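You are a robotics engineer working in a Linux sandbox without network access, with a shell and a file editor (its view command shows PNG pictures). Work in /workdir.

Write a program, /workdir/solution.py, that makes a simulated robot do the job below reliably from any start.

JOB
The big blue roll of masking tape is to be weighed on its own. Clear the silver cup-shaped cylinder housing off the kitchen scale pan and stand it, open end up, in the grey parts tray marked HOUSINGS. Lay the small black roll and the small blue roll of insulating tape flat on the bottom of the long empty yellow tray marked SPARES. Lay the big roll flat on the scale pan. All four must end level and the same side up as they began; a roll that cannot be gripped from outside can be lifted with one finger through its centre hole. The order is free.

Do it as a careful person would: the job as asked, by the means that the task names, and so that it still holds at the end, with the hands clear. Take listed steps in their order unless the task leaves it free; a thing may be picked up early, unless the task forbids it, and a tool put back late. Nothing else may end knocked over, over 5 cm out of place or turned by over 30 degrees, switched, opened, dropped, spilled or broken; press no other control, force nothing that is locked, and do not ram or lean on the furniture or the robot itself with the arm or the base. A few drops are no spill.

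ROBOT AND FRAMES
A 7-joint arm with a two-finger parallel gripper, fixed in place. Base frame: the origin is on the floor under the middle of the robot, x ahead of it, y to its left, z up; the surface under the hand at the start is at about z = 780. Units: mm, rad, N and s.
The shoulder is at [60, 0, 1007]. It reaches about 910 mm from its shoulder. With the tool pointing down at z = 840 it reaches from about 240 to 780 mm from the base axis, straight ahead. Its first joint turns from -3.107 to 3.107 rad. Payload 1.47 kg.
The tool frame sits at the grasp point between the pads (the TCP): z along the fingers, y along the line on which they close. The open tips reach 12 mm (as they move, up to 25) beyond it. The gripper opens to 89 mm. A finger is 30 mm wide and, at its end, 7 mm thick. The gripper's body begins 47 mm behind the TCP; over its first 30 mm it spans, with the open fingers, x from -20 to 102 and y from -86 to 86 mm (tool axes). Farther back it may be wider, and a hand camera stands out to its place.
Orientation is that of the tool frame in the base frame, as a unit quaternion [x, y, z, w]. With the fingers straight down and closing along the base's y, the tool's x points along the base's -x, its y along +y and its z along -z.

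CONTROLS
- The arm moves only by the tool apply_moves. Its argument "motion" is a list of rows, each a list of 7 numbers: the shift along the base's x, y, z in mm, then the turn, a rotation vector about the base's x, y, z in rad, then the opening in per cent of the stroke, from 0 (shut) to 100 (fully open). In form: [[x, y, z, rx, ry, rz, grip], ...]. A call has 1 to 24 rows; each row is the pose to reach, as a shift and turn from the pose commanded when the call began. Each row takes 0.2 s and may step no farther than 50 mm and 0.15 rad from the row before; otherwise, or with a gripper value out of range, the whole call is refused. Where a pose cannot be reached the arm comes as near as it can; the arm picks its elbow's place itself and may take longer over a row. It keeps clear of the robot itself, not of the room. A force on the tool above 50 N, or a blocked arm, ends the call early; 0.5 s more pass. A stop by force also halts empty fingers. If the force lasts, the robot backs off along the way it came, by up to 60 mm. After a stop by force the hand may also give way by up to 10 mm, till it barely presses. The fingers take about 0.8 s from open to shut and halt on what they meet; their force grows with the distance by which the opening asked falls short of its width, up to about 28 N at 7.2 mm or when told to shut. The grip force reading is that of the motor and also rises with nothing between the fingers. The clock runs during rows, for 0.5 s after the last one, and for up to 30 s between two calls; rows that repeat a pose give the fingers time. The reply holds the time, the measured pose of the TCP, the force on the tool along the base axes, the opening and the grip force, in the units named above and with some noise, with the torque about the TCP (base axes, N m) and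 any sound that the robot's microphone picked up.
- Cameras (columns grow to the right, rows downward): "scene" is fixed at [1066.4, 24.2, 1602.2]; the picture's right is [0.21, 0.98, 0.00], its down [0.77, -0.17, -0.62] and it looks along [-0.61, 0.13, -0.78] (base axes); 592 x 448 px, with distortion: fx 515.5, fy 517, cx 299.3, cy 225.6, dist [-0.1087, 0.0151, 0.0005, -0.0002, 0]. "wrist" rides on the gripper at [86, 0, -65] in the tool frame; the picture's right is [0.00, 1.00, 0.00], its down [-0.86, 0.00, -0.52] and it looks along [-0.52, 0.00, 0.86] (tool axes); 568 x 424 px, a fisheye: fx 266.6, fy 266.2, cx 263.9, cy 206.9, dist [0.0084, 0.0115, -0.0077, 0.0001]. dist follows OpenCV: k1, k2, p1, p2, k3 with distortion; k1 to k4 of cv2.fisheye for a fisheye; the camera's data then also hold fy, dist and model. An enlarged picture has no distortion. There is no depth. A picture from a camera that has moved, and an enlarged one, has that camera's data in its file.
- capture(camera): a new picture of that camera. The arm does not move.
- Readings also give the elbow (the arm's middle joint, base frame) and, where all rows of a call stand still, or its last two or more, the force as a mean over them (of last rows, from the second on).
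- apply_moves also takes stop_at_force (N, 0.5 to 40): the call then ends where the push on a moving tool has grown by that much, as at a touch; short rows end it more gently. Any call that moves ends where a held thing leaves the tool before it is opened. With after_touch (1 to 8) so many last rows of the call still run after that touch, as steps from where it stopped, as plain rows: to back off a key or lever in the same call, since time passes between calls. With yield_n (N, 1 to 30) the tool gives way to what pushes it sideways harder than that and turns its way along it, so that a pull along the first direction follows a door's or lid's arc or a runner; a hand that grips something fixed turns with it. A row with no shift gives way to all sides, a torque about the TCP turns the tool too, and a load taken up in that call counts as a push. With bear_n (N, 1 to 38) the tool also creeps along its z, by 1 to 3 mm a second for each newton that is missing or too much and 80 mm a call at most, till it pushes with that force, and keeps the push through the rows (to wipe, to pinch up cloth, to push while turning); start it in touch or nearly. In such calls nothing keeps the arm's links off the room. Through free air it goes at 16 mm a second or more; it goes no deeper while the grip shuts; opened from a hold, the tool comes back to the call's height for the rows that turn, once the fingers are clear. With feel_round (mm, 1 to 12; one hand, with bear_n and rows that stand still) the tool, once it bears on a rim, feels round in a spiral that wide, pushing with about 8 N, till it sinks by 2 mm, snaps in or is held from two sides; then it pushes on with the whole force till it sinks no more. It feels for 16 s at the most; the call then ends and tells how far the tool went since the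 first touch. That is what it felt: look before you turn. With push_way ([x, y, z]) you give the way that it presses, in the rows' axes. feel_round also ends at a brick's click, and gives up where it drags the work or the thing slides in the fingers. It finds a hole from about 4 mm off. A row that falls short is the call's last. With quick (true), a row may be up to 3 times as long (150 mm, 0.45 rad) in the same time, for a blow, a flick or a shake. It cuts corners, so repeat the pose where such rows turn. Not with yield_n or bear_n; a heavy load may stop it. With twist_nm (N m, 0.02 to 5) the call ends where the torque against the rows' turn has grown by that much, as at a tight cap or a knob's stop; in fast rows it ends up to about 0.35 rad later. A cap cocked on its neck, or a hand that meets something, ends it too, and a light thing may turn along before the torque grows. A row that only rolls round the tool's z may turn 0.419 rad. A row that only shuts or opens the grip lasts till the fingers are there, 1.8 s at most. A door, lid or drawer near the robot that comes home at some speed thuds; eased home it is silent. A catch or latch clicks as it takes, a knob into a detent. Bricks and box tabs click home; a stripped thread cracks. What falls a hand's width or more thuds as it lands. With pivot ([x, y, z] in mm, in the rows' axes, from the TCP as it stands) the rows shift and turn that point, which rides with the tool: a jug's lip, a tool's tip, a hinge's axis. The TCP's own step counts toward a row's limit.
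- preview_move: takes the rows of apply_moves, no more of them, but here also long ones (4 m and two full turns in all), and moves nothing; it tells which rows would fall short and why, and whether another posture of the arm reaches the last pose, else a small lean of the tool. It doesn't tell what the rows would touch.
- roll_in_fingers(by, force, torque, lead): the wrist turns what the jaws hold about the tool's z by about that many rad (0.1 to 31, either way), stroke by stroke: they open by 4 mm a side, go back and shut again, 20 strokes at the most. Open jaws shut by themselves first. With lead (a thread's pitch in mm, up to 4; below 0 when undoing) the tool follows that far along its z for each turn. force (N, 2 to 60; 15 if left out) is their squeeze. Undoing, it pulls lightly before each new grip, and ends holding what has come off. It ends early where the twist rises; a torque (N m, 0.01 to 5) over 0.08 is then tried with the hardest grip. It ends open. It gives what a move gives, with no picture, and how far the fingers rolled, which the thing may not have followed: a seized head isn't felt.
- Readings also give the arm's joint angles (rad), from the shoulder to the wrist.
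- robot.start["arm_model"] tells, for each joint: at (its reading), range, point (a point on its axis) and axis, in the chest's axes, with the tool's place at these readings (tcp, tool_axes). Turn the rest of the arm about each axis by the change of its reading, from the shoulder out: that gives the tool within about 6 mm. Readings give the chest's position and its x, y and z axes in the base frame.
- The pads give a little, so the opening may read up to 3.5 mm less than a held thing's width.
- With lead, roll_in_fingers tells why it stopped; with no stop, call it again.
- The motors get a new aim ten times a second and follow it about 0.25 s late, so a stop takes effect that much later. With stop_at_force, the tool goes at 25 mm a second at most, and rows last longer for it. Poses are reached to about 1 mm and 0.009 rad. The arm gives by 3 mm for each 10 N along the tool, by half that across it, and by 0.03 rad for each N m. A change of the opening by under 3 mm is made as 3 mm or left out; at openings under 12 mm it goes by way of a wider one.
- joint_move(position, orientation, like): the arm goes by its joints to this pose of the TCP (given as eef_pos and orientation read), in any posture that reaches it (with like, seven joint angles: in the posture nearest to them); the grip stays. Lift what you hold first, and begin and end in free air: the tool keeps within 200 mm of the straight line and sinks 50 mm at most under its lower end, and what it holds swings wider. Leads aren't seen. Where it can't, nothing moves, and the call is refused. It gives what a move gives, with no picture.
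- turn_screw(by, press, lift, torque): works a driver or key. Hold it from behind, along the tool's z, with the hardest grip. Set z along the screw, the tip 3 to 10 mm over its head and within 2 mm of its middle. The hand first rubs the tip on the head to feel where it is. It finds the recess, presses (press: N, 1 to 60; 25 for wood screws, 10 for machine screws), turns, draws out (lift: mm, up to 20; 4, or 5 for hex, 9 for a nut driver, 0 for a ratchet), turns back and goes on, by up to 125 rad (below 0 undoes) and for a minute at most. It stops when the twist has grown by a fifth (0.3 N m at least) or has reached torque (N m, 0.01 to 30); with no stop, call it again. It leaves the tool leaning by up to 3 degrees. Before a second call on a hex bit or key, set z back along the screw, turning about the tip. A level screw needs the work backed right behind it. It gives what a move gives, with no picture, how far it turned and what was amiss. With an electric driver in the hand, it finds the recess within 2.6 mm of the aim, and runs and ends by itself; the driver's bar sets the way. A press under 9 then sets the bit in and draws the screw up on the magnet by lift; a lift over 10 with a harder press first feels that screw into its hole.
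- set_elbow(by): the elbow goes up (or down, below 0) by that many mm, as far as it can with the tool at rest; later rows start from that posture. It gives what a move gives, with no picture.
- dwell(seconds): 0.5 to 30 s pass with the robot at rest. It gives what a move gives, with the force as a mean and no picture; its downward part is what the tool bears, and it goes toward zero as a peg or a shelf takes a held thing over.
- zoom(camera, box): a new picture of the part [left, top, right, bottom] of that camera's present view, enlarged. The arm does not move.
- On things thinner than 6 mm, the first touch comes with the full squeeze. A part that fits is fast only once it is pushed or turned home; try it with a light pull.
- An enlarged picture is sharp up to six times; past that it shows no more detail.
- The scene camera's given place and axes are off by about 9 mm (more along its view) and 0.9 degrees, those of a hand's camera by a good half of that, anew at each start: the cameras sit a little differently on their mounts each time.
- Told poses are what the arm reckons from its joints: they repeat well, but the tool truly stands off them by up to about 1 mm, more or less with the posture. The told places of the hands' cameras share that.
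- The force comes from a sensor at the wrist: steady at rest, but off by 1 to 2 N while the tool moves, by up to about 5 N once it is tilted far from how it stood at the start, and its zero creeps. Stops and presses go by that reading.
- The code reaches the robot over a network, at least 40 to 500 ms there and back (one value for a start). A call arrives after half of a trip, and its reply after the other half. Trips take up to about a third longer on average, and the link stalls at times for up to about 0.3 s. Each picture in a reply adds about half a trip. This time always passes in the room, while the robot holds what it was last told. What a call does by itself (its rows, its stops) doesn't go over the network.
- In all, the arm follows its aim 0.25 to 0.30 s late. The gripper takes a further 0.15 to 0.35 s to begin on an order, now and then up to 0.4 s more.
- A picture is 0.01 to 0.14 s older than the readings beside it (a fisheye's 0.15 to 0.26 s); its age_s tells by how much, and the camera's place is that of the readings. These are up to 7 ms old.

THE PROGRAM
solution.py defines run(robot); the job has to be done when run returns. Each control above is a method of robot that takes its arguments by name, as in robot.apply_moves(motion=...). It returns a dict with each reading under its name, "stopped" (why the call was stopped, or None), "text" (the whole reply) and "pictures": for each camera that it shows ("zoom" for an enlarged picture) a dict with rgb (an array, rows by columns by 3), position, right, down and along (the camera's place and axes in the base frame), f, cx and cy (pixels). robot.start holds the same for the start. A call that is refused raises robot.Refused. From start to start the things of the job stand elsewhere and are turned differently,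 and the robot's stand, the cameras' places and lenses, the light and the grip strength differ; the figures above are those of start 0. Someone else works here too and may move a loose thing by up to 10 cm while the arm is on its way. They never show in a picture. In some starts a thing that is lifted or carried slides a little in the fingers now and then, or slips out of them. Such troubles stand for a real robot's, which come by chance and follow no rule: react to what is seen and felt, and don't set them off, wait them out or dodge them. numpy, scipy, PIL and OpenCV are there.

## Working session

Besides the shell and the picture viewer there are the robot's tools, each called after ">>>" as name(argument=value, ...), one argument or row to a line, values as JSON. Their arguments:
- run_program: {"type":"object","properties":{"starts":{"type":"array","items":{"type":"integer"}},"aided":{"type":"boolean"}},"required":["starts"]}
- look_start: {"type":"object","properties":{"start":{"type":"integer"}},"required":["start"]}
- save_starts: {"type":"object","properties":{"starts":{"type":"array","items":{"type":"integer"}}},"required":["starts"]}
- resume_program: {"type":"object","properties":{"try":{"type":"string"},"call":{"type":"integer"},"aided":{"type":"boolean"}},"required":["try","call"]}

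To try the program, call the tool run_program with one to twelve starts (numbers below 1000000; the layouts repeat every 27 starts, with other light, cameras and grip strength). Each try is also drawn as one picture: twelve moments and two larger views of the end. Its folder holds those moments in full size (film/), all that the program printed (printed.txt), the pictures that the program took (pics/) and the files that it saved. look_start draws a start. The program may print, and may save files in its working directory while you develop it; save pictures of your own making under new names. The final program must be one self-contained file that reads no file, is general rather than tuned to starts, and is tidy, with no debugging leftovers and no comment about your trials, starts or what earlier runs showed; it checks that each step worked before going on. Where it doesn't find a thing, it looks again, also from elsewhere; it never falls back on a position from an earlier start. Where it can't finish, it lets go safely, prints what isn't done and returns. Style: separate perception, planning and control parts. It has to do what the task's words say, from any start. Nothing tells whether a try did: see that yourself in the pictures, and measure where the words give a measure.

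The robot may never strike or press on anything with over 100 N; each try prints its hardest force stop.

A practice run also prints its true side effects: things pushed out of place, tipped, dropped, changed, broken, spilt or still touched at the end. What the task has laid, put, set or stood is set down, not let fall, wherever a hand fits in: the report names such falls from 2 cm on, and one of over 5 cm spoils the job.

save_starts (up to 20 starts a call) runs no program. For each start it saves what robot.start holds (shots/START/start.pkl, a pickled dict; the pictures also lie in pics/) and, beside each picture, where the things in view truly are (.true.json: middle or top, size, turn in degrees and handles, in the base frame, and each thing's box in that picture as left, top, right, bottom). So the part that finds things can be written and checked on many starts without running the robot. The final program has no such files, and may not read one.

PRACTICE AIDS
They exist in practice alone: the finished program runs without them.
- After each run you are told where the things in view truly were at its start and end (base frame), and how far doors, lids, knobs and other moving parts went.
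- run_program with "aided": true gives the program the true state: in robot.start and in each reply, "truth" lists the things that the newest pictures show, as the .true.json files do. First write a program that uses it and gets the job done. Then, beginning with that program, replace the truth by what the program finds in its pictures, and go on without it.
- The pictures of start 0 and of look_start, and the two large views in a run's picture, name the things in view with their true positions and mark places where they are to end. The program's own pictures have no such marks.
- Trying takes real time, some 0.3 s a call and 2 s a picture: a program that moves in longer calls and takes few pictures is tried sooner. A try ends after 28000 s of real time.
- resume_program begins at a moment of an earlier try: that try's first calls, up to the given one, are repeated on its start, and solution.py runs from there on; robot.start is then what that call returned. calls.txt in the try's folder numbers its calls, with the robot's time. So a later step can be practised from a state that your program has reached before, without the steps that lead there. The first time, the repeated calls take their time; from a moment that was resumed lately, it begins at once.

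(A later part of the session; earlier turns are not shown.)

View /workdir/dev/v.png

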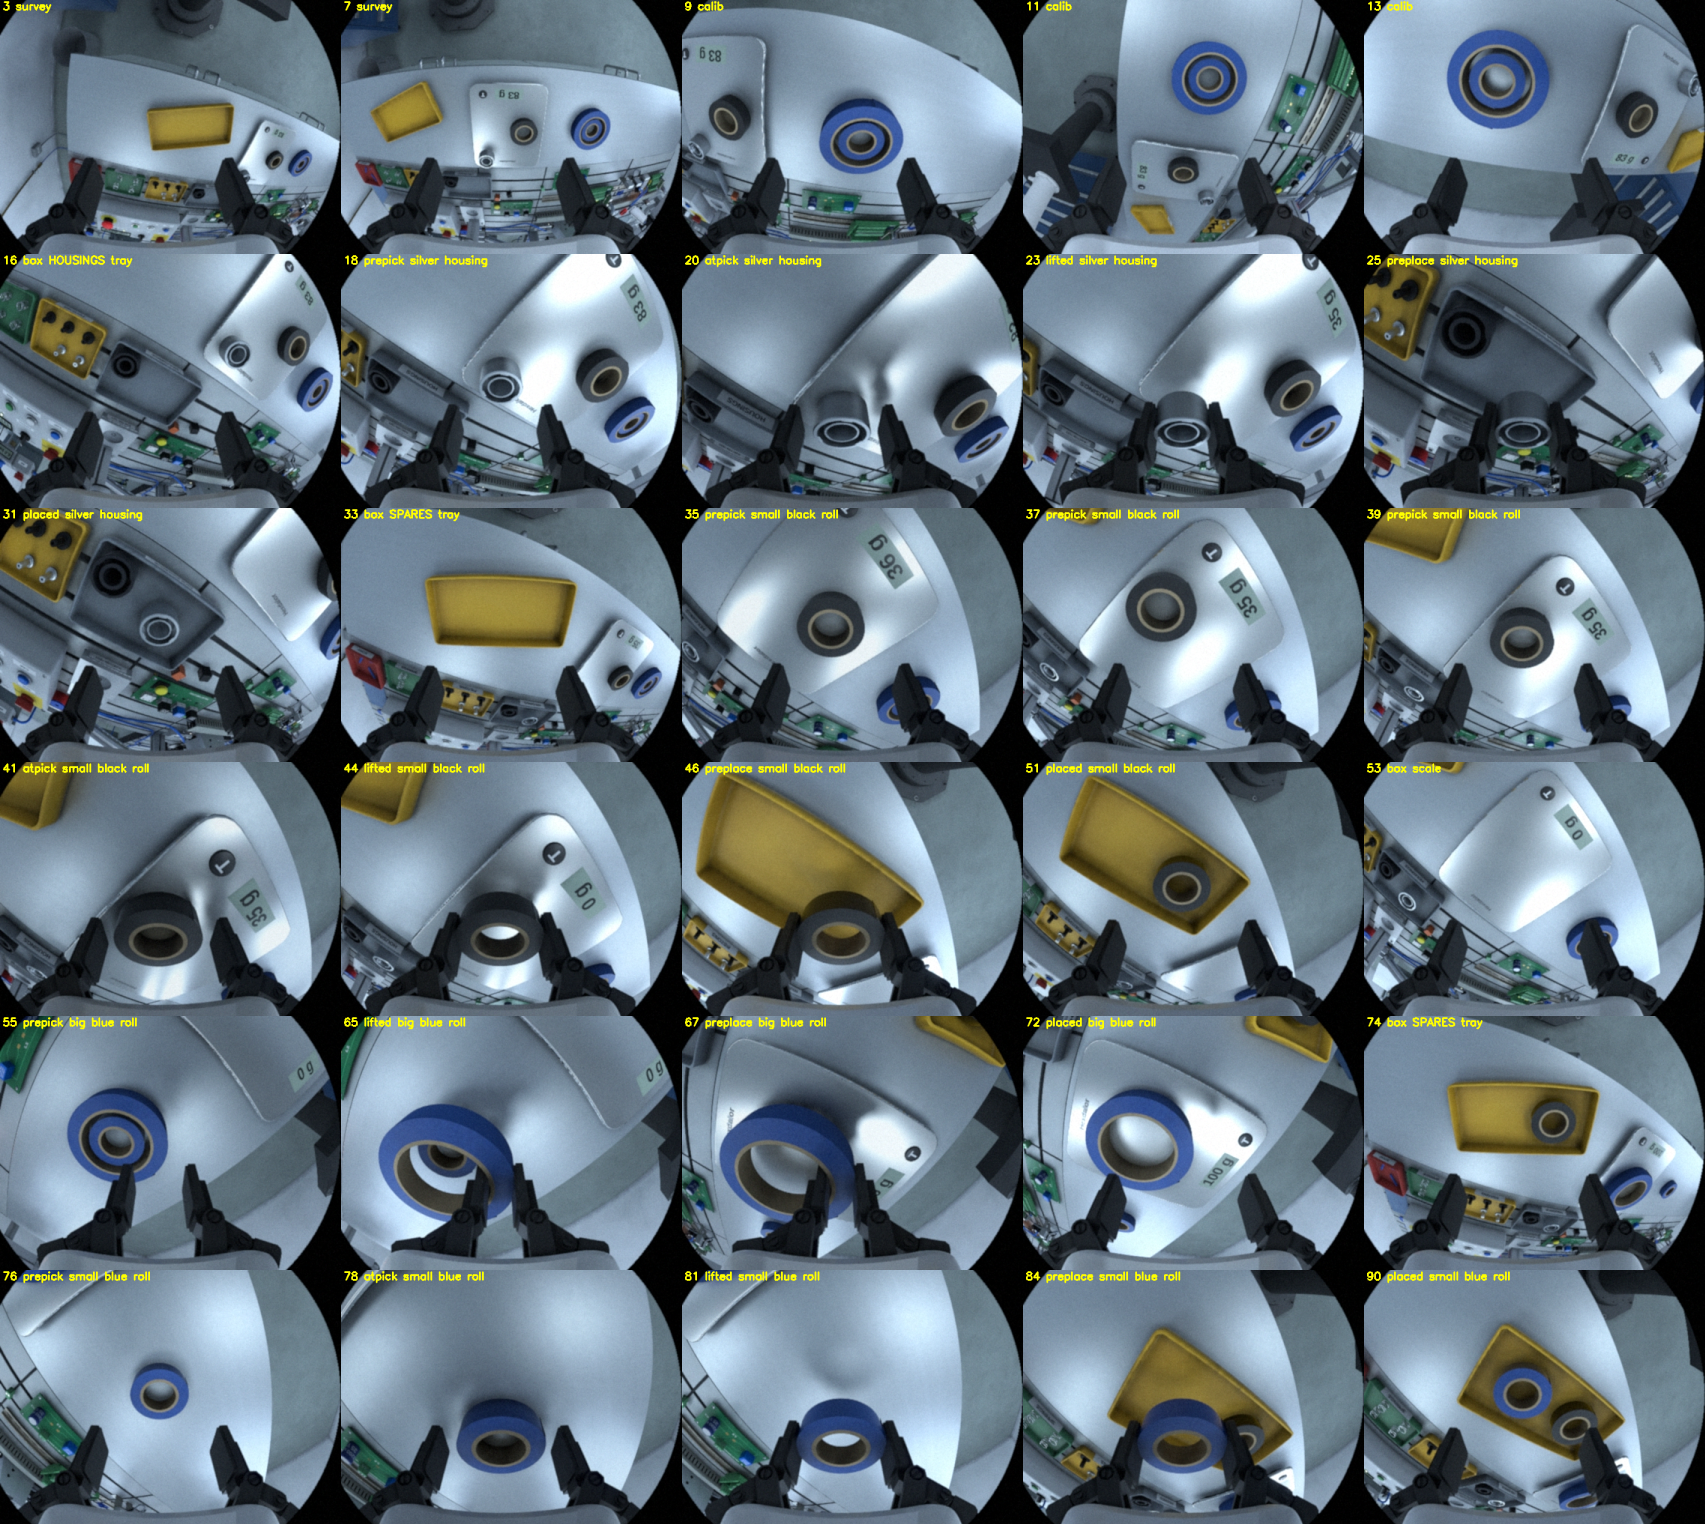

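>>> run_program(
  starts=[8,12,14,4,19,10,16,28,32,47,51,67],
  aided=true,
)

```text
start 8: the program ran to its end; ended at 164 s after 92 calls; force stops 0; side effects: none; picture: runs/008_start8/film.png
truly, at the start (base frame, mm): cylinder housing middle [595.0, 195.0, 810.0], turned 16.0 degrees; housings tray top [740.0, 126.0, 783.0], turned 175.0 degrees; insulating tape middle [518.0, 265.0, 807.0], turned -90.0 degrees; spares tray top [527.0, -213.0, 783.0], turned 79.0 degrees; insulating tape middle [520.0, 450.0, 789.0], turned -90.0 degrees; masking tape middle [520.0, 450.0, 792.0], turned -90.0 degrees; kitchen scale pan top [538.0, 230.0, 798.0], turned -90.0 degrees; parts tray middle [527.0, -213.0, 792.0], turned 79.0 degrees; coil spring middle [694.0, -180.0, 792.0], turned -70.0 degrees; coil spring middle [694.0, -131.0, 792.0], turned -90.0 degrees; hose offcut middle [696.0, -262.0, 787.0], turned -80.0 degrees; piston middle [692.0, -71.0, 794.0], turned -90.0 degrees; parts tray middle [714.0, -165.0, 788.0], turned -90.0 degrees; piston middle [692.0, -35.0, 794.0], turned -90.0 degrees; coil spring middle [732.0, -188.0, 792.0], turned -30.0 degrees; coil spring middle [732.0, -139.0, 792.0], turned -50.0 degrees
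truly, at the end (base frame, mm): cylinder housing middle [758.0, 125.0, 796.0], turned 16.0 degrees; housings tray top [740.0, 126.0, 783.0], turned 175.0 degrees; insulating tape middle [534.0, -172.0, 793.0], turned -115.0 degrees; spares tray top [527.0, -213.0, 783.0], turned 79.0 degrees; insulating tape middle [519.0, -254.0, 793.0], turned -129.0 degrees; masking tape middle [537.0, 229.0, 810.0], turned -109.0 degrees; kitchen scale pan top [538.0, 230.0, 798.0], turned -90.0 degrees; kitchen scale middle [520.0, 230.0, 789.0], turned -90.0 degrees; kitchen scale tare button middle [434.0, 175.0, 799.0], slid to -0.0 (shut 0.0, open 2.0); cylinder housing middle [695.0, 153.0, 796.0], turned -111.0 degrees; capacitor middle [692.0, 402.0, 796.0], turned -87.0 degrees; two-pole terminal block middle [730.0, 347.0, 787.0], turned -65.0 degrees; plug-in relay middle [752.0, 244.0, 789.0], turned -70.0 degrees; circuit board middle [705.0, 440.0, 783.0], turned -87.0 degrees; plug-in relay middle [771.0, 206.0, 789.0], turned -105.0 degrees; parts tray middle [740.0, 126.0, 791.0], turned 175.0 degrees
truly, parts that move: kitchen scale tare button slides from 0 (shut) to 2 (open) mm: -0 at the start, -0 to -0 on the way, -0 at the end; test ram slides from 0 (shut) to 98 (open) mm: 0 at the start, 0 to 0 on the way, 0 at the end; relay test button slides from 0 (shut) to 4 (open) mm: -0 at the start, -0 to -0 on the way, -0 at the end; cap feed button slides from 0 (shut) to 4 (open) mm: -0 at the start, -0 to -0 on the way, -0 at the end
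  [2] out of reach, approached as far as the arm can row 1
[-0.637, -0.15, 0.433, 1.934, 0.017, 1.431, 2.676]
silver housing width 39.6 39.6 set down dz 0.7 lean 0.00 twist 2.62 [0.365, 1.143, -0.466, 0.784, 0.438, 1.29, 2.471]
small black roll width 61.2 61.2 set down dz 0.7 lean 0.00 twist 2.36 [0.335, 0.45, -0.716, 2.079, 0.431, 0.761, 2.053]
   big grip z 817.2
   MOVED big blue roll [478. 409.] -> [510. 440.] -91.0 lifted big blue roll
   MOVED big blue roll [496. 209.] -> [536. 228.] -109.0 preplace big blue roll
big blue roll width 18.9 18.9 set down dz -0.1 lean 0.00 twist 1.57 [0.738, 0.239, -0.298, 2.161, 0.101, 0.754, 1.501]
small blue roll width 61.5 61.5 set down dz 0.3 lean 0.00 twist 2.20 [0.079, 0.487, -0.627, 1.993, 0.396, 0.787, 1.927]
silver housing [-18.  -1.] 783.5
small black roll [42.  1.] 783.5
big blue roll [17. -1.] 797.5
small blue roll [-42.   0.] 783.5

start 12: the program ran to its end; ended at 163 s after 91 calls; force stops 0; side effects: none; picture: runs/008_start12/film.png
truly, at the start (base frame, mm): cylinder housing middle [463.0, 179.0, 810.0], turned 169.0 degrees; housings tray top [507.0, 47.0, 783.0], turned 35.0 degrees; insulating tape middle [518.0, 265.0, 807.0], turned -90.0 degrees; spares tray top [568.0, -191.0, 783.0], turned -87.0 degrees; insulating tape middle [520.0, 450.0, 789.0], turned -90.0 degrees; masking tape middle [520.0, 450.0, 792.0], turned -90.0 degrees; kitchen scale pan top [538.0, 230.0, 798.0], turned -90.0 degrees; parts tray middle [507.0, 47.0, 791.0], turned 35.0 degrees; kitchen scale tare button middle [434.0, 175.0, 799.0], slid to -0.0 (shut 0.0, open 2.0); cylinder housing middle [559.0, 55.0, 796.0], turned 109.0 degrees; kitchen scale middle [520.0, 230.0, 789.0], turned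 -90.0 degrees; parts tray middle [568.0, -191.0, 792.0], turned -87.0 degrees; piston middle [692.0, 1.0, 794.0], turned -90.0 degrees; piston middle [692.0, -35.0, 794.0], turned -90.0 degrees; piston middle [692.0, -71.0, 794.0], turned -90.0 degrees; parts tray middle [712.0, -35.0, 788.0], turned -90.0 degrees
truly, at the end (base frame, mm): cylinder housing middle [495.0, 32.0, 796.0], turned 149.0 degrees; housings tray top [507.0, 47.0, 783.0], turned 35.0 degrees; insulating tape middle [566.0, -149.0, 793.0], turned -100.0 degrees; spares tray top [568.0, -191.0, 783.0], turned -87.0 degrees; insulating tape middle [569.0, -233.0, 793.0], turned -118.0 degrees; masking tape middle [536.0, 229.0, 810.0], turned -109.0 degrees; kitchen scale pan top [538.0, 230.0, 798.0], turned -90.0 degrees; kitchen scale middle [520.0, 230.0, 789.0], turned -90.0 degrees; kitchen scale tare button middle [434.0, 175.0, 799.0], slid to -0.0 (shut 0.0, open 2.0); cylinder housing middle [559.0, 55.0, 796.0], turned 109.0 degrees; parts tray middle [507.0, 47.0, 791.0], turned 35.0 degrees; capacitor middle [692.0, 402.0, 796.0], turned -87.0 degrees; two-pole terminal block middle [730.0, 347.0, 787.0], turned -65.0 degrees; plug-in relay middle [752.0, 245.0, 789.0], turned -70.0 degrees; circuit board middle [705.0, 440.0, 783.0], turned -87.0 degrees; plug-in relay middle [771.0, 206.0, 789.0], turned -105.0 degrees
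truly, parts that move: kitchen scale tare button slides from 0 (shut) to 2 (open) mm: -0 at the start, -0 to -0 on the way, -0 at the end
  [2] out of reach, approached as far as the arm can row 1
[0.944, -0.284, -1.021, 1.929, -0.188, 1.45, -2.529]
silver housing width 39.5 39.5 set down dz 0.9 lean 0.00 twist 0.68 [1.381, 0.618, -1.335, 2.306, 0.831, 0.866, 0.098]
small black roll width 60.8 60.8 set down dz 0.1 lean 0.00 twist 2.16 [0.794, 1.066, -1.354, 1.909, 1.145, 1.23, 1.461]
   big grip z 816.8
   MOVED big blue roll [478. 409.] -> [510. 440.] -90.0 lifted big blue roll
   MOVED big blue roll [496. 210.] -> [536. 229.] -109.0 preplace big blue roll
big blue roll width 18.7 18.7 set down dz -0.2 lean 0.00 twist 1.57 [1.679, 0.922, -1.436, 2.079, 1.03, 1.178, 0.883]
small blue roll width 61.6 61.1 set down dz 0.5 lean 0.00 twist 2.02 [0.559, 1.121, -1.335, 1.765, 1.155, 1.276, 1.349]
silver housing [-18.  -5.] 783.5
small black roll [-42.   0.] 783.5
big blue roll [16. -1.] 797.5
small blue roll [42. -1.] 783.5

start 14: the program ran to its end; ended at 190 s after 101 calls; force stops 0; side effects: none; picture: runs/008_start14/film.png
truly, at the start (base frame, mm): cylinder housing middle [589.0, 312.0, 810.0], turned 99.0 degrees; housings tray top [556.0, 119.0, 783.0], turned 1.0 degrees; insulating tape middle [518.0, 315.0, 807.0], turned -90.0 degrees; spares tray top [495.0, -138.0, 783.0], turned 165.0 degrees; insulating tape middle [520.0, 500.0, 789.0], turned -90.0 degrees; masking tape middle [520.0, 500.0, 792.0], turned -90.0 degrees; kitchen scale pan top [538.0, 280.0, 798.0], turned -90.0 degrees; parts tray middle [495.0, -138.0, 792.0], turned 165.0 degrees; coil spring middle [694.0, -130.0, 792.0], turned -70.0 degrees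; hose offcut middle [696.0, -212.0, 787.0], turned -80.0 degrees; coil spring middle [694.0, -81.0, 792.0], turned -90.0 degrees; parts tray middle [714.0, -115.0, 788.0], turned -90.0 degrees; hose offcut middle [708.0, -258.0, 787.0], turned -30.0 degrees; parts tray middle [718.0, -238.0, 794.0], turned -90.0 degrees; coil spring middle [732.0, -138.0, 792.0], turned -30.0 degrees; piston middle [692.0, -21.0, 794.0], turned -90.0 degrees
truly, at the end (base frame, mm): cylinder housing middle [535.0, 120.0, 796.0], turned 84.0 degrees; housings tray top [556.0, 119.0, 783.0], turned 1.0 degrees; insulating tape middle [536.0, -150.0, 793.0], turned -100.0 degrees; spares tray top [495.0, -138.0, 783.0], turned 165.0 degrees; insulating tape middle [454.0, -127.0, 793.0], turned -115.0 degrees; masking tape middle [537.0, 279.0, 810.0], turned -108.0 degrees; kitchen scale pan top [538.0, 280.0, 798.0], turned -90.0 degrees; kitchen scale tare button middle [434.0, 225.0, 799.0], slid to -0.0 (shut 0.0, open 2.0); kitchen scale middle [520.0, 280.0, 789.0], turned -90.0 degrees; parts tray middle [556.0, 119.0, 791.0], turned 1.0 degrees; cylinder housing middle [604.0, 97.0, 796.0], turned 75.0 degrees; plug-in relay middle [752.0, 294.0, 789.0], turned -70.0 degrees; capacitor middle [692.0, 452.0, 796.0], turned -87.0 degrees; two-pole terminal block middle [730.0, 397.0, 787.0], turned -65.0 degrees; plug-in relay middle [771.0, 256.0, 789.0], turned -105.0 degrees; piston middle [692.0, 51.0, 794.0], turned -90.0 degrees
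truly, parts that move: kitchen scale tare button slides from 0 (shut) to 2 (open) mm: -0 at the start, -0 to -0 on the way, -0 at the end; test ram slides from 0 (shut) to 98 (open) mm: 0 at the start, 0 to 0 on the way, 0 at the end; relay test button slides from 0 (shut) to 4 (open) mm: -0 at the start, -0 to -0 on the way, -0 at the end
  [2] out of reach, approached as far as the arm can row 1
[-0.815, -0.168, 0.592, 1.936, 0.047, 1.431, 2.655]
silver housing width 40.0 40.0 set down dz -0.0 lean 0.00 twist 1.12 [0.508, 0.307, -0.267, 2.155, 0.119, 0.691, 1.03]
   MOVED small black roll [518. 315.] -> [522. 251.] -91.0 atpick small black roll
   bad grip 0.0
small black roll width 61.2 61.2 set down dz 0.3 lean 0.00 twist 2.14 [0.127, 0.363, -0.443, 2.115, 0.236, 0.71, 1.97]
   big grip z 817.8
   MOVED big blue roll [480. 457.] -> [510. 490.] -90.0 lifted big blue roll
   MOVED big blue roll [497. 256.] -> [536. 278.] -108.0 preplace big blue roll
big blue roll width 19.6 19.6 set down dz 0.4 lean 0.00 twist 1.57 [0.469, 0.293, 0.061, 2.066, -0.023, 0.778, 1.585]
small blue roll width 61.6 61.6 set down dz -0.7 lean 0.00 twist 2.13 [0.003, 0.108, -0.311, 2.443, 0.049, 0.599, 2.096]
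silver housing [-21.   1.] 783.5
small black roll [-43.   1.] 783.5
big blue roll [17. -1.] 797.5
small blue roll [42. -0.] 783.5

start 4: the program ran to its end; ended at 152 s after 95 calls; force stops 0; side effects: stock electric was pushed out of place; picture: runs/008_start4/film.png
truly, at the start (base frame, mm): cylinder housing middle [462.0, 132.0, 810.0], turned -146.0 degrees; housings tray top [715.0, 65.0, 783.0], turned -90.0 degrees; insulating tape middle [518.0, 215.0, 807.0], turned -90.0 degrees; spares tray top [464.0, -98.0, 783.0], turned 65.0 degrees; insulating tape middle [520.0, 400.0, 789.0], turned -90.0 degrees; masking tape middle [520.0, 400.0, 792.0], turned -90.0 degrees; kitchen scale pan top [538.0, 180.0, 798.0], turned -90.0 degrees; kitchen scale tare button middle [434.0, 125.0, 799.0], slid to -0.0 (shut 0.0, open 2.0); kitchen scale middle [520.0, 180.0, 789.0], turned -90.0 degrees; capacitor middle [692.0, 352.0, 796.0], turned -87.0 degrees; two-pole terminal block middle [730.0, 297.0, 787.0], turned -65.0 degrees; relay middle [692.0, 427.0, 791.0], turned -87.0 degrees
truly, at the end (base frame, mm): cylinder housing middle [710.0, 83.0, 796.0], turned -156.0 degrees; housings tray top [715.0, 65.0, 783.0], turned -90.0 degrees; insulating tape middle [431.0, -228.0, 804.0], turned -125.0 degrees; spares tray top [399.0, -342.0, 783.0], turned 71.0 degrees; insulating tape middle [386.0, -382.0, 793.0], turned -135.0 degrees; masking tape middle [537.0, 179.0, 810.0], turned -111.0 degrees; kitchen scale pan top [538.0, 180.0, 798.0], turned -90.0 degrees; kitchen scale middle [520.0, 180.0, 789.0], turned -90.0 degrees; kitchen scale tare button middle [434.0, 125.0, 799.0], slid to -0.0 (shut 0.0, open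 2.0); capacitor middle [692.0, 352.0, 796.0], turned -87.0 degrees; two-pole terminal block middle [730.0, 297.0, 787.0], turned -65.0 degrees; circuit board middle [705.0, 390.0, 783.0], turned -87.0 degrees; relay middle [692.0, 427.0, 791.0], turned -87.0 degrees; three-pole terminal block middle [724.0, 388.0, 791.0], turned -87.0 degrees; plug-in relay middle [752.0, 194.0, 789.0], turned -70.0 degrees; plug-in relay middle [771.0, 156.0, 789.0], turned -105.0 degrees
truly, parts that move: kitchen scale tare button slides from 0 (shut) to 2 (open) mm: -0 at the start, -0 to -0 on the way, -0 at the end; relay test button slides from 0 (shut) to 4 (open) mm: -0 at the start, -0 to -0 on the way, -0 at the end; cap feed button slides from 0 (shut) to 4 (open) mm: -0 at the start, -0 to -0 on the way, -0 at the end; test ram slides from 0 (shut) to 98 (open) mm: 0 at the start, 0 to 0 on the way, 0 at the end
  [2] out of reach, approached as far as the arm can row 1
[0.344, -0.157, -0.515, 1.934, -0.033, 1.433, -2.665]
silver housing width 40.0 40.0 set down dz 0.7 lean 0.00 twist 2.83 [0.641, 0.991, -0.826, 1.283, 0.73, 1.173, 2.478]
   MOVED SPARES tray [464. -98.] -> [ 441. -185.] 68.0 preplace small black roll
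   MOVED SPARES tray [ 441. -185.] -> [ 418. -271.] 70.0 preplace small black roll
   MOVED SPARES tray [ 418. -271.] -> [ 399. -342.] 71.0 preplace small black roll
small black roll width 60.2 60.2 set down dz 34.4 lean 0.00 twist 2.32 [0.759, 0.379, -1.34, 2.311, 0.517, 0.808, 1.943]
   tilt small black roll 32 [ 431. -228.  804.]
   tilt small black roll 32 [ 431. -228.  804.]
   tilt small black roll 32 [ 431. -228.  804.]
   big grip z 816.6
   tilt small black roll 32 [ 431. -228.  804.]
   MOVED big blue roll [476. 362.] -> [510. 391.] -91.0 lifted big blue roll
   tilt small black roll 32 [ 431. -228.  804.]
   MOVED big blue roll [494. 164.] -> [536. 179.] -111.0 preplace big blue roll
big blue roll width 19.5 19.5 set down dz 0.2 lean 0.00 twist 1.57 [1.47, 0.415, -1.148, 2.211, 0.52, 0.826, 1.194]
   tilt small black roll 32 [ 431. -228.  804.]
   tilt small black roll 32 [ 431. -228.  804.]
   tilt small black roll 32 [ 431. -228.  804.]
   tilt small black roll 32 [ 431. -228.  804.]
   tilt small black roll 32 [ 431. -228.  804.]
   tilt small black roll 32 [ 431. -228.  804.]
small blue roll width 62.1 61.4 set down dz 2.0 lean 0.00 twist 1.93 [0.04, 0.56, -0.965, 2.07, 0.632, 0.836, 1.494]
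   tilt small black roll 32 [ 431. -228.  804.]
   tilt small black roll 32 [ 431. -228.  804.]
   tilt small black roll 32 [ 431. -228.  804.]
silver housing [-18.  -5.] 783.5
small black roll [118.   7.] 794.5
big blue roll [17. -1.] 797.5
small blue roll [-42.  -1.] 783.5

start 19: the program ran to its end; ended at 162 s after 92 calls; force stops 0; side effects: none; picture: runs/008_start19/film.png
truly, at the start (base frame, mm): cylinder housing middle [474.0, 116.0, 810.0], turned -39.0 degrees; housings tray top [715.0, 65.0, 783.0], turned -90.0 degrees; insulating tape middle [518.0, 215.0, 807.0], turned -90.0 degrees; spares tray top [507.0, -182.0, 783.0], turned 45.0 degrees; insulating tape middle [520.0, 400.0, 789.0], turned -90.0 degrees; masking tape middle [520.0, 400.0, 792.0], turned -90.0 degrees; kitchen scale pan top [538.0, 180.0, 798.0], turned -90.0 degrees; parts tray middle [507.0, -182.0, 792.0], turned 45.0 degrees; coil spring middle [694.0, -230.0, 792.0], turned -70.0 degrees; coil spring middle [694.0, -181.0, 792.0], turned -90.0 degrees; piston middle [692.0, -121.0, 794.0], turned -90.0 degrees; parts tray middle [714.0, -215.0, 788.0], turned -90.0 degrees; piston middle [692.0, -85.0, 794.0], turned -90.0 degrees; coil spring middle [732.0, -238.0, 792.0], turned -30.0 degrees; coil spring middle [732.0, -189.0, 792.0], turned -50.0 degrees
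truly, at the end (base frame, mm): cylinder housing middle [715.0, 65.0, 796.0], turned -134.0 degrees; housings tray top [715.0, 65.0, 783.0], turned -90.0 degrees; insulating tape middle [478.0, -211.0, 793.0], turned -145.0 degrees; spares tray top [507.0, -182.0, 783.0], turned 45.0 degrees; insulating tape middle [536.0, -152.0, 793.0], turned -50.0 degrees; masking tape middle [537.0, 180.0, 810.0], turned -110.0 degrees; kitchen scale pan top [538.0, 180.0, 798.0], turned -90.0 degrees; kitchen scale middle [520.0, 180.0, 789.0], turned -90.0 degrees; kitchen scale tare button middle [434.0, 125.0, 799.0], slid to -0.0 (shut 0.0, open 2.0); capacitor middle [692.0, 352.0, 796.0], turned -87.0 degrees; two-pole terminal block middle [730.0, 297.0, 787.0], turned -65.0 degrees; circuit board middle [705.0, 390.0, 783.0], turned -87.0 degrees; relay middle [692.0, 427.0, 791.0], turned -87.0 degrees; three-pole terminal block middle [724.0, 388.0, 791.0], turned -87.0 degrees; plug-in relay middle [752.0, 195.0, 789.0], turned -70.0 degrees; plug-in relay middle [771.0, 156.0, 789.0], turned -105.0 degrees
truly, parts that move: kitchen scale tare button slides from 0 (shut) to 2 (open) mm: -0 at the start, -0 to -0 on the way, -0 at the end; test ram slides from 0 (shut) to 98 (open) mm: 0 at the start, 0 to 0 on the way, 0 at the end; relay test button slides from 0 (shut) to 4 (open) mm: -0 at the start, -0 to -0 on the way, -0 at the end; cap feed button slides from 0 (shut) to 4 (open) mm: -0 at the start, -0 to -0 on the way, -0 at the end
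  [2] out of reach, approached as far as the arm can row 1
[-0.552, -0.145, 0.351, 1.936, 0.009, 1.429, 2.686]
silver housing width 39.9 39.9 set down dz 1.1 lean 0.00 twist 2.46 [0.431, 0.888, -0.511, 1.278, 0.442, 1.087, 2.225]
small black roll width 60.0 60.0 set down dz 5.8 lean 0.00 twist 2.85 [0.403, 0.368, -0.885, 2.224, 0.429, 0.724, 2.545]
   big grip z 816.9
   MOVED big blue roll [477. 362.] -> [510. 391.] -90.0 lifted big blue roll
   MOVED big blue roll [495. 164.] -> [536. 180.] -111.0 preplace big blue roll
big blue roll width 19.8 19.8 set down dz -0.1 lean 0.00 twist 1.57 [0.784, 0.19, -0.429, 2.239, 0.117, 0.726, 1.482]
small blue roll width 61.9 61.9 set down dz 0.4 lean 0.00 twist 1.09 [0.133, 0.372, -0.456, 2.105, 0.244, 0.716, 0.918]
silver housing [0. 0.] 783.5
small black roll [-41.  -0.] 783.5
big blue roll [17.  0.] 797.5
small blue roll [42.  1.] 783.5

start 10: the program ran to its end; ended at 158 s after 94 calls; force stops 0; side effects: none; picture: runs/008_start10/film.png
truly, at the start (base frame, mm): cylinder housing middle [520.0, 124.0, 810.0], turned -74.0 degrees; housings tray top [715.0, 65.0, 783.0], turned -90.0 degrees; insulating tape middle [518.0, 215.0, 807.0], turned -90.0 degrees; spares tray top [483.0, -166.0, 783.0], turned -27.0 degrees; insulating tape middle [520.0, 400.0, 789.0], turned -90.0 degrees; masking tape middle [520.0, 400.0, 792.0], turned -90.0 degrees; kitchen scale pan top [538.0, 180.0, 798.0], turned -90.0 degrees; parts tray middle [483.0, -166.0, 792.0], turned -27.0 degrees; coil spring middle [694.0, -181.0, 792.0], turned -90.0 degrees; piston middle [692.0, -121.0, 794.0], turned -90.0 degrees; coil spring middle [694.0, -230.0, 792.0], turned -70.0 degrees; piston middle [692.0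, -85.0, 794.0], turned -90.0 degrees; kitchen scale tare button middle [434.0, 125.0, 799.0], slid to -0.0 (shut 0.0, open 2.0); piston middle [692.0, -49.0, 794.0], turned -90.0 degrees; parts tray middle [714.0, -215.0, 788.0], turned -90.0 degrees; parts tray middle [712.0, -85.0, 788.0], turned -90.0 degrees
truly, at the end (base frame, mm): cylinder housing middle [721.0, 70.0, 796.0], turned -84.0 degrees; housings tray top [715.0, 65.0, 783.0], turned -90.0 degrees; insulating tape middle [445.0, -148.0, 793.0], turned -110.0 degrees; spares tray top [483.0, -166.0, 783.0], turned -27.0 degrees; insulating tape middle [519.0, -186.0, 793.0], turned -125.0 degrees; masking tape middle [537.0, 179.0, 810.0], turned -111.0 degrees; kitchen scale pan top [538.0, 180.0, 798.0], turned -90.0 degrees; kitchen scale middle [520.0, 180.0, 789.0], turned -90.0 degrees; kitchen scale tare button middle [434.0, 125.0, 799.0], slid to -0.0 (shut 0.0, open 2.0); capacitor middle [692.0, 352.0, 796.0], turned -87.0 degrees; two-pole terminal block middle [730.0, 297.0, 787.0], turned -65.0 degrees; circuit board middle [705.0, 390.0, 783.0], turned -87.0 degrees; relay middle [692.0, 427.0, 791.0], turned -87.0 degrees; three-pole terminal block middle [724.0, 388.0, 791.0], turned -87.0 degrees; plug-in relay middle [752.0, 194.0, 789.0], turned -70.0 degrees; plug-in relay middle [771.0, 156.0, 789.0], turned -105.0 degrees
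truly, parts that move: kitchen scale tare button slides from 0 (shut) to 2 (open) mm: -0 at the start, -0 to -0 on the way, -0 at the end; relay test button slides from 0 (shut) to 4 (open) mm: -0 at the start, -0 to -0 on the way, -0 at the end; cap feed button slides from 0 (shut) to 4 (open) mm: -0 at the start, -0 to -0 on the way, -0 at the end; test ram slides from 0 (shut) to 98 (open) mm: 0 at the start, 0 to 0 on the way, 0 at the end
  [2] out of reach, approached as far as the arm can row 1
[-0.641, -0.143, 0.436, 1.927, 0.017, 1.438, 2.677]
   MOVED silver housing [520. 124.] -> [588. 151.] -74.0 prepick silver housing
silver housing width 39.7 39.7 set down dz 1.4 lean 0.00 twist 2.81 [0.408, 0.899, -0.471, 1.243, 0.412, 1.089, 2.604]
small black roll width 59.9 59.9 set down dz 0.8 lean 0.00 twist 2.34 [0.4, 0.134, -0.754, 2.443, 0.154, 0.609, 2.229]
   big grip z 815.9
   MOVED big blue roll [475. 361.] -> [511. 391.] -91.0 lifted big blue roll
   MOVED big blue roll [494. 163.] -> [537. 178.] -111.0 preplace big blue roll
big blue roll width 19.7 19.7 set down dz 0.1 lean 0.00 twist 1.57 [0.604, 0.182, -0.248, 2.238, 0.066, 0.726, 1.524]
small blue roll width 62.1 62.1 set down dz 0.9 lean 0.00 twist 2.32 [0.086, 0.358, -0.482, 2.128, 0.253, 0.71, 2.142]
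silver housing [-5.  6.] 783.5
small black roll [-42.  -1.] 783.5
big blue roll [17. -1.] 797.5
small blue roll [41. -1.] 783.5

start 16: the program ran to its end; ended at 165 s after 89 calls; force stops 0; side effects: none; picture: runs/008_start16/film.png
truly, at the start (base frame, mm): cylinder housing middle [545.0, 282.0, 810.0], turned 118.0 degrees; housings tray top [665.0, 115.0, 783.0], turned -90.0 degrees; insulating tape middle [468.0, 265.0, 807.0], turned -90.0 degrees; spares tray top [410.0, 0.0, 783.0], turned 120.0 degrees; insulating tape middle [470.0, 450.0, 789.0], turned -90.0 degrees; masking tape middle [470.0, 450.0, 792.0], turned -90.0 degrees; kitchen scale pan top [488.0, 230.0, 798.0], turned -90.0 degrees; kitchen scale tare button middle [384.0, 175.0, 799.0], slid to -0.0 (shut 0.0, open 2.0); kitchen scale middle [470.0, 230.0, 789.0], turned -90.0 degrees; parts tray middle [410.0, 0.0, 792.0], turned 120.0 degrees; cylinder housing middle [642.0, 68.0, 796.0], turned -16.0 degrees; parts tray middle [665.0, 115.0, 791.0], turned -90.0 degrees; piston middle [642.0, 1.0, 794.0], turned -90.0 degrees; piston middle [642.0, -35.0, 794.0], turned -90.0 degrees; piston middle [682.0, 1.0, 794.0], turned -90.0 degrees; parts tray middle [662.0, -35.0, 788.0], turned -90.0 degrees
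truly, at the end (base frame, mm): cylinder housing middle [667.0, 121.0, 796.0], turned 98.0 degrees; housings tray top [665.0, 115.0, 783.0], turned -90.0 degrees; insulating tape middle [388.0, 37.0, 793.0], turned -80.0 degrees; spares tray top [410.0, 0.0, 783.0], turned 120.0 degrees; insulating tape middle [430.0, -36.0, 793.0], turned -88.0 degrees; masking tape middle [486.0, 229.0, 810.0], turned -107.0 degrees; kitchen scale pan top [488.0, 230.0, 798.0], turned -90.0 degrees; kitchen scale middle [470.0, 230.0, 789.0], turned -90.0 degrees; kitchen scale tare button middle [384.0, 175.0, 799.0], slid to -0.0 (shut 0.0, open 2.0); capacitor middle [642.0, 402.0, 796.0], turned -87.0 degrees; two-pole terminal block middle [680.0, 347.0, 787.0], turned -65.0 degrees; plug-in relay middle [702.0, 244.0, 789.0], turned -70.0 degrees; parts tray middle [665.0, 115.0, 791.0], turned -90.0 degrees; cylinder housing middle [642.0, 68.0, 796.0], turned -16.0 degrees; plug-in relay middle [721.0, 206.0, 789.0], turned -105.0 degrees; circuit board middle [655.0, 440.0, 783.0], turned -87.0 degrees
truly, parts that move: kitchen scale tare button slides from 0 (shut) to 2 (open) mm: -0 at the start, -0 to -0 on the way, -0 at the end; test ram slides from 0 (shut) to 98 (open) mm: 0 at the start, 0 to 0 on the way, 0 at the end; relay test button slides from 0 (shut) to 4 (open) mm: -0 at the start, -0 to -0 on the way, -0 at the end; cap feed button slides from 0 (shut) to 4 (open) mm: -0 at the start, -0 to -0 on the way, -0 at the end
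  [2] out of reach, approached as far as the arm can row 1
[0.801, -0.236, -0.913, 1.934, -0.133, 1.438, -2.578]
silver housing width 39.6 39.6 set down dz 0.9 lean 0.00 twist 2.81 [0.965, 1.091, -1.168, 1.482, 1.025, 1.253, 2.293]
small black roll width 61.5 61.5 set down dz 0.7 lean 0.00 twist 2.12 [1.899, 0.744, -1.71, 2.649, 0.995, 0.925, 1.393]
   big grip z 816.5
   MOVED big blue roll [430. 406.] -> [460. 440.] -88.0 lifted big blue roll
   MOVED big blue roll [447. 208.] -> [485. 229.] -107.0 preplace big blue roll
big blue roll width 18.9 18.9 set down dz 0.1 lean 0.00 twist 1.57 [1.868, 0.674, -1.452, 2.274, 0.848, 0.972, 0.955]
small blue roll width 62.1 62.1 set down dz 1.6 lean 0.00 twist 1.91 [1.504, 0.777, -1.585, 2.508, 1.019, 0.965, 1.173]
silver housing [-6.  2.] 783.5
small black roll [43.  1.] 783.5
big blue roll [16. -1.] 797.5
small blue roll [-41.   1.] 783.5

start 28: the program ran to its end; ended at 147 s after 90 calls; force stops 0; side effects: none; picture: runs/008_start28/film.png
truly, at the start (base frame, mm): cylinder housing middle [441.0, 192.0, 810.0], turned 35.0 degrees; housings tray top [665.0, 115.0, 783.0], turned -90.0 degrees; insulating tape middle [468.0, 265.0, 807.0], turned -90.0 degrees; spares tray top [432.0, -203.0, 783.0], turned 173.0 degrees; insulating tape middle [470.0, 450.0, 789.0], turned -90.0 degrees; masking tape middle [470.0, 450.0, 792.0], turned -90.0 degrees; kitchen scale pan top [488.0, 230.0, 798.0], turned -90.0 degrees; parts tray middle [432.0, -203.0, 792.0], turned 173.0 degrees; kitchen scale tare button middle [384.0, 175.0, 799.0], slid to -0.0 (shut 0.0, open 2.0); piston middle [642.0, -35.0, 794.0], turned -90.0 degrees; piston middle [642.0, 1.0, 794.0], turned -90.0 degrees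; piston middle [642.0, -71.0, 794.0], turned -90.0 degrees; cylinder housing middle [642.0, 68.0, 796.0], turned -16.0 degrees; coil spring middle [644.0, -131.0, 792.0], turned -90.0 degrees; parts tray middle [662.0, -35.0, 788.0], turned -90.0 degrees; piston middle [682.0, -35.0, 794.0], turned -90.0 degrees
truly, at the end (base frame, mm): cylinder housing middle [669.0, 128.0, 796.0], turned 21.0 degrees; housings tray top [665.0, 115.0, 783.0], turned -90.0 degrees; insulating tape middle [474.0, -208.0, 793.0], turned -100.0 degrees; spares tray top [432.0, -203.0, 783.0], turned 173.0 degrees; insulating tape middle [390.0, -198.0, 793.0], turned -114.0 degrees; masking tape middle [486.0, 230.0, 810.0], turned -109.0 degrees; kitchen scale pan top [488.0, 230.0, 798.0], turned -90.0 degrees; kitchen scale middle [470.0, 230.0, 789.0], turned -90.0 degrees; kitchen scale tare button middle [384.0, 175.0, 799.0], slid to -0.0 (shut 0.0, open 2.0); capacitor middle [642.0, 402.0, 796.0], turned -87.0 degrees; two-pole terminal block middle [680.0, 347.0, 787.0], turned -65.0 degrees; plug-in relay middle [702.0, 244.0, 789.0], turned -70.0 degrees; parts tray middle [665.0, 115.0, 791.0], turned -90.0 degrees; cylinder housing middle [642.0, 68.0, 796.0], turned -16.0 degrees; plug-in relay middle [721.0, 206.0, 789.0], turned -105.0 degrees; circuit board middle [655.0, 440.0, 783.0], turned -87.0 degrees
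truly, parts that move: kitchen scale tare button slides from 0 (shut) to 2 (open) mm: -0 at the start, -0 to -0 on the way, -0 at the end; test ram slides from 0 (shut) to 98 (open) mm: 0 at the start, 0 to 0 on the way, 0 at the end; relay test button slides from 0 (shut) to 4 (open) mm: -0 at the start, -0 to -0 on the way, -0 at the end; cap feed button slides from 0 (shut) to 4 (open) mm: -0 at the start, -0 to -0 on the way, -0 at the end
  [2] out of reach, approached as far as the arm can row 1
[0.922, -0.281, -1.002, 1.934, -0.182, 1.447, -2.532]
silver housing width 39.6 39.6 set down dz 0.4 lean 0.00 twist 2.82 [0.984, 1.161, -1.244, 1.456, 1.112, 1.325, 2.271]
small black roll width 61.6 61.6 set down dz -0.4 lean 0.00 twist 1.89 [0.812, 0.946, -1.41, 2.178, 1.101, 1.108, 1.154]
   big grip z 816.2
   MOVED big blue roll [430. 407.] -> [460. 440.] -89.0 lifted big blue roll
   MOVED big blue roll [447. 208.] -> [486. 230.] -109.0 preplace big blue roll
big blue roll width 19.2 19.2 set down dz 0.6 lean 0.00 twist 1.57 [1.885, 0.967, -1.555, 2.241, 1.082, 1.203, 0.822]
small blue roll width 61.6 61.2 set down dz 0.4 lean 0.00 twist 1.82 [0.998, 0.969, -1.576, 2.445, 1.152, 1.129, 1.005]
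silver housing [-13.   4.] 783.5
small black roll [-42.  -0.] 783.5
big blue roll [16.  0.] 797.5
small blue roll [42.  0.] 783.5

start 32: the program ran to its end; ended at 154 s after 92 calls; force stops 0; side effects: none; picture: runs/008_start32/film.png
truly, at the start (base frame, mm): cylinder housing middle [477.0, 173.0, 810.0], turned 172.0 degrees; housings tray top [715.0, 115.0, 783.0], turned -90.0 degrees; insulating tape middle [518.0, 265.0, 807.0], turned -90.0 degrees; spares tray top [522.0, -101.0, 783.0], turned 167.0 degrees; insulating tape middle [520.0, 450.0, 789.0], turned -90.0 degrees; masking tape middle [520.0, 450.0, 792.0], turned -90.0 degrees; kitchen scale pan top [538.0, 230.0, 798.0], turned -90.0 degrees; parts tray middle [522.0, -101.0, 792.0], turned 167.0 degrees; coil spring middle [694.0, -180.0, 792.0], turned -70.0 degrees; coil spring middle [694.0, -131.0, 792.0], turned -90.0 degrees; piston middle [692.0, -71.0, 794.0], turned -90.0 degrees; hose offcut middle [696.0, -262.0, 787.0], turned -80.0 degrees; parts tray middle [714.0, -165.0, 788.0], turned -90.0 degrees; coil spring middle [732.0, -188.0, 792.0], turned -30.0 degrees; piston middle [692.0, -35.0, 794.0], turned -90.0 degrees; coil spring middle [732.0, -139.0, 792.0], turned -50.0 degrees
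truly, at the end (base frame, mm): cylinder housing middle [715.0, 115.0, 796.0], turned 72.0 degrees; housings tray top [715.0, 115.0, 783.0], turned -90.0 degrees; insulating tape middle [481.0, -92.0, 793.0], turned -99.0 degrees; spares tray top [522.0, -101.0, 783.0], turned 167.0 degrees; insulating tape middle [563.0, -111.0, 793.0], turned -116.0 degrees; masking tape middle [537.0, 229.0, 810.0], turned -109.0 degrees; kitchen scale pan top [538.0, 230.0, 798.0], turned -90.0 degrees; kitchen scale middle [520.0, 230.0, 789.0], turned -90.0 degrees; kitchen scale tare button middle [434.0, 175.0, 799.0], slid to -0.0 (shut 0.0, open 2.0); capacitor middle [692.0, 402.0, 796.0], turned -87.0 degrees; two-pole terminal block middle [730.0, 347.0, 787.0], turned -65.0 degrees; plug-in relay middle [752.0, 245.0, 789.0], turned -70.0 degrees; parts tray middle [715.0, 115.0, 791.0], turned -90.0 degrees; cylinder housing middle [692.0, 68.0, 796.0], turned -16.0 degrees; circuit board middle [705.0, 440.0, 783.0], turned -87.0 degrees; plug-in relay middle [771.0, 206.0, 789.0], turned -105.0 degrees
truly, parts that move: kitchen scale tare button slides from 0 (shut) to 2 (open) mm: -0 at the start, -0 to -0 on the way, -0 at the end; test ram slides from 0 (shut) to 98 (open) mm: 0 at the start, 0 to 0 on the way, 0 at the end; relay test button slides from 0 (shut) to 4 (open) mm: -0 at the start, -0 to -0 on the way, -0 at the end; cap feed button slides from 0 (shut) to 4 (open) mm: -0 at the start, -0 to -0 on the way, -0 at the end
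  [2] out of reach, approached as far as the arm can row 1
[-0.482, -0.138, 0.288, 1.93, -0.003, 1.435, 2.698]
silver housing width 40.0 40.0 set down dz 0.3 lean 0.00 twist 2.53 [0.55, 0.941, -0.6, 1.23, 0.527, 1.122, 2.271]
small black roll width 60.8 60.8 set down dz 1.0 lean 0.00 twist 2.23 [0.73, 0.251, -0.935, 2.368, 0.339, 0.654, 1.977]
   big grip z 816.2
   MOVED big blue roll [479. 409.] -> [511. 440.] -91.0 lifted big blue roll
   MOVED big blue roll [497. 210.] -> [537. 229.] -109.0 preplace big blue roll
big blue roll width 18.8 18.8 set down dz 0.1 lean 0.00 twist 1.57 [0.92, 0.265, -0.485, 2.152, 0.178, 0.766, 1.447]
small blue roll width 61.6 61.6 set down dz 1.0 lean 0.00 twist 2.23 [0.387, 0.454, -0.637, 2.042, 0.387, 0.761, 1.957]
silver housing [0. 0.] 783.5
small black roll [42.  0.] 783.5
big blue roll [17. -1.] 797.5
small blue roll [-42.   1.] 783.5

start 47: the program ran to its end; ended at 185 s after 103 calls; force stops 0; side effects: none; picture: runs/008_start47/film.png
truly, at the start (base frame, mm): cylinder housing middle [588.0, 192.0, 810.0], turned -32.0 degrees; housings tray top [765.0, 115.0, 783.0], turned -90.0 degrees; insulating tape middle [568.0, 265.0, 807.0], turned -90.0 degrees; spares tray top [537.0, -19.0, 783.0], turned 19.0 degrees; insulating tape middle [570.0, 450.0, 789.0], turned -90.0 degrees; masking tape middle [570.0, 450.0, 792.0], turned -90.0 degrees; kitchen scale pan top [588.0, 230.0, 798.0], turned -90.0 degrees; kitchen scale tare button middle [484.0, 175.0, 799.0], slid to -0.0 (shut 0.0, open 2.0); kitchen scale middle [570.0, 230.0, 789.0], turned -90.0 degrees; parts tray middle [537.0, -19.0, 792.0], turned 19.0 degrees; cylinder housing middle [742.0, 68.0, 796.0], turned -16.0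 degrees
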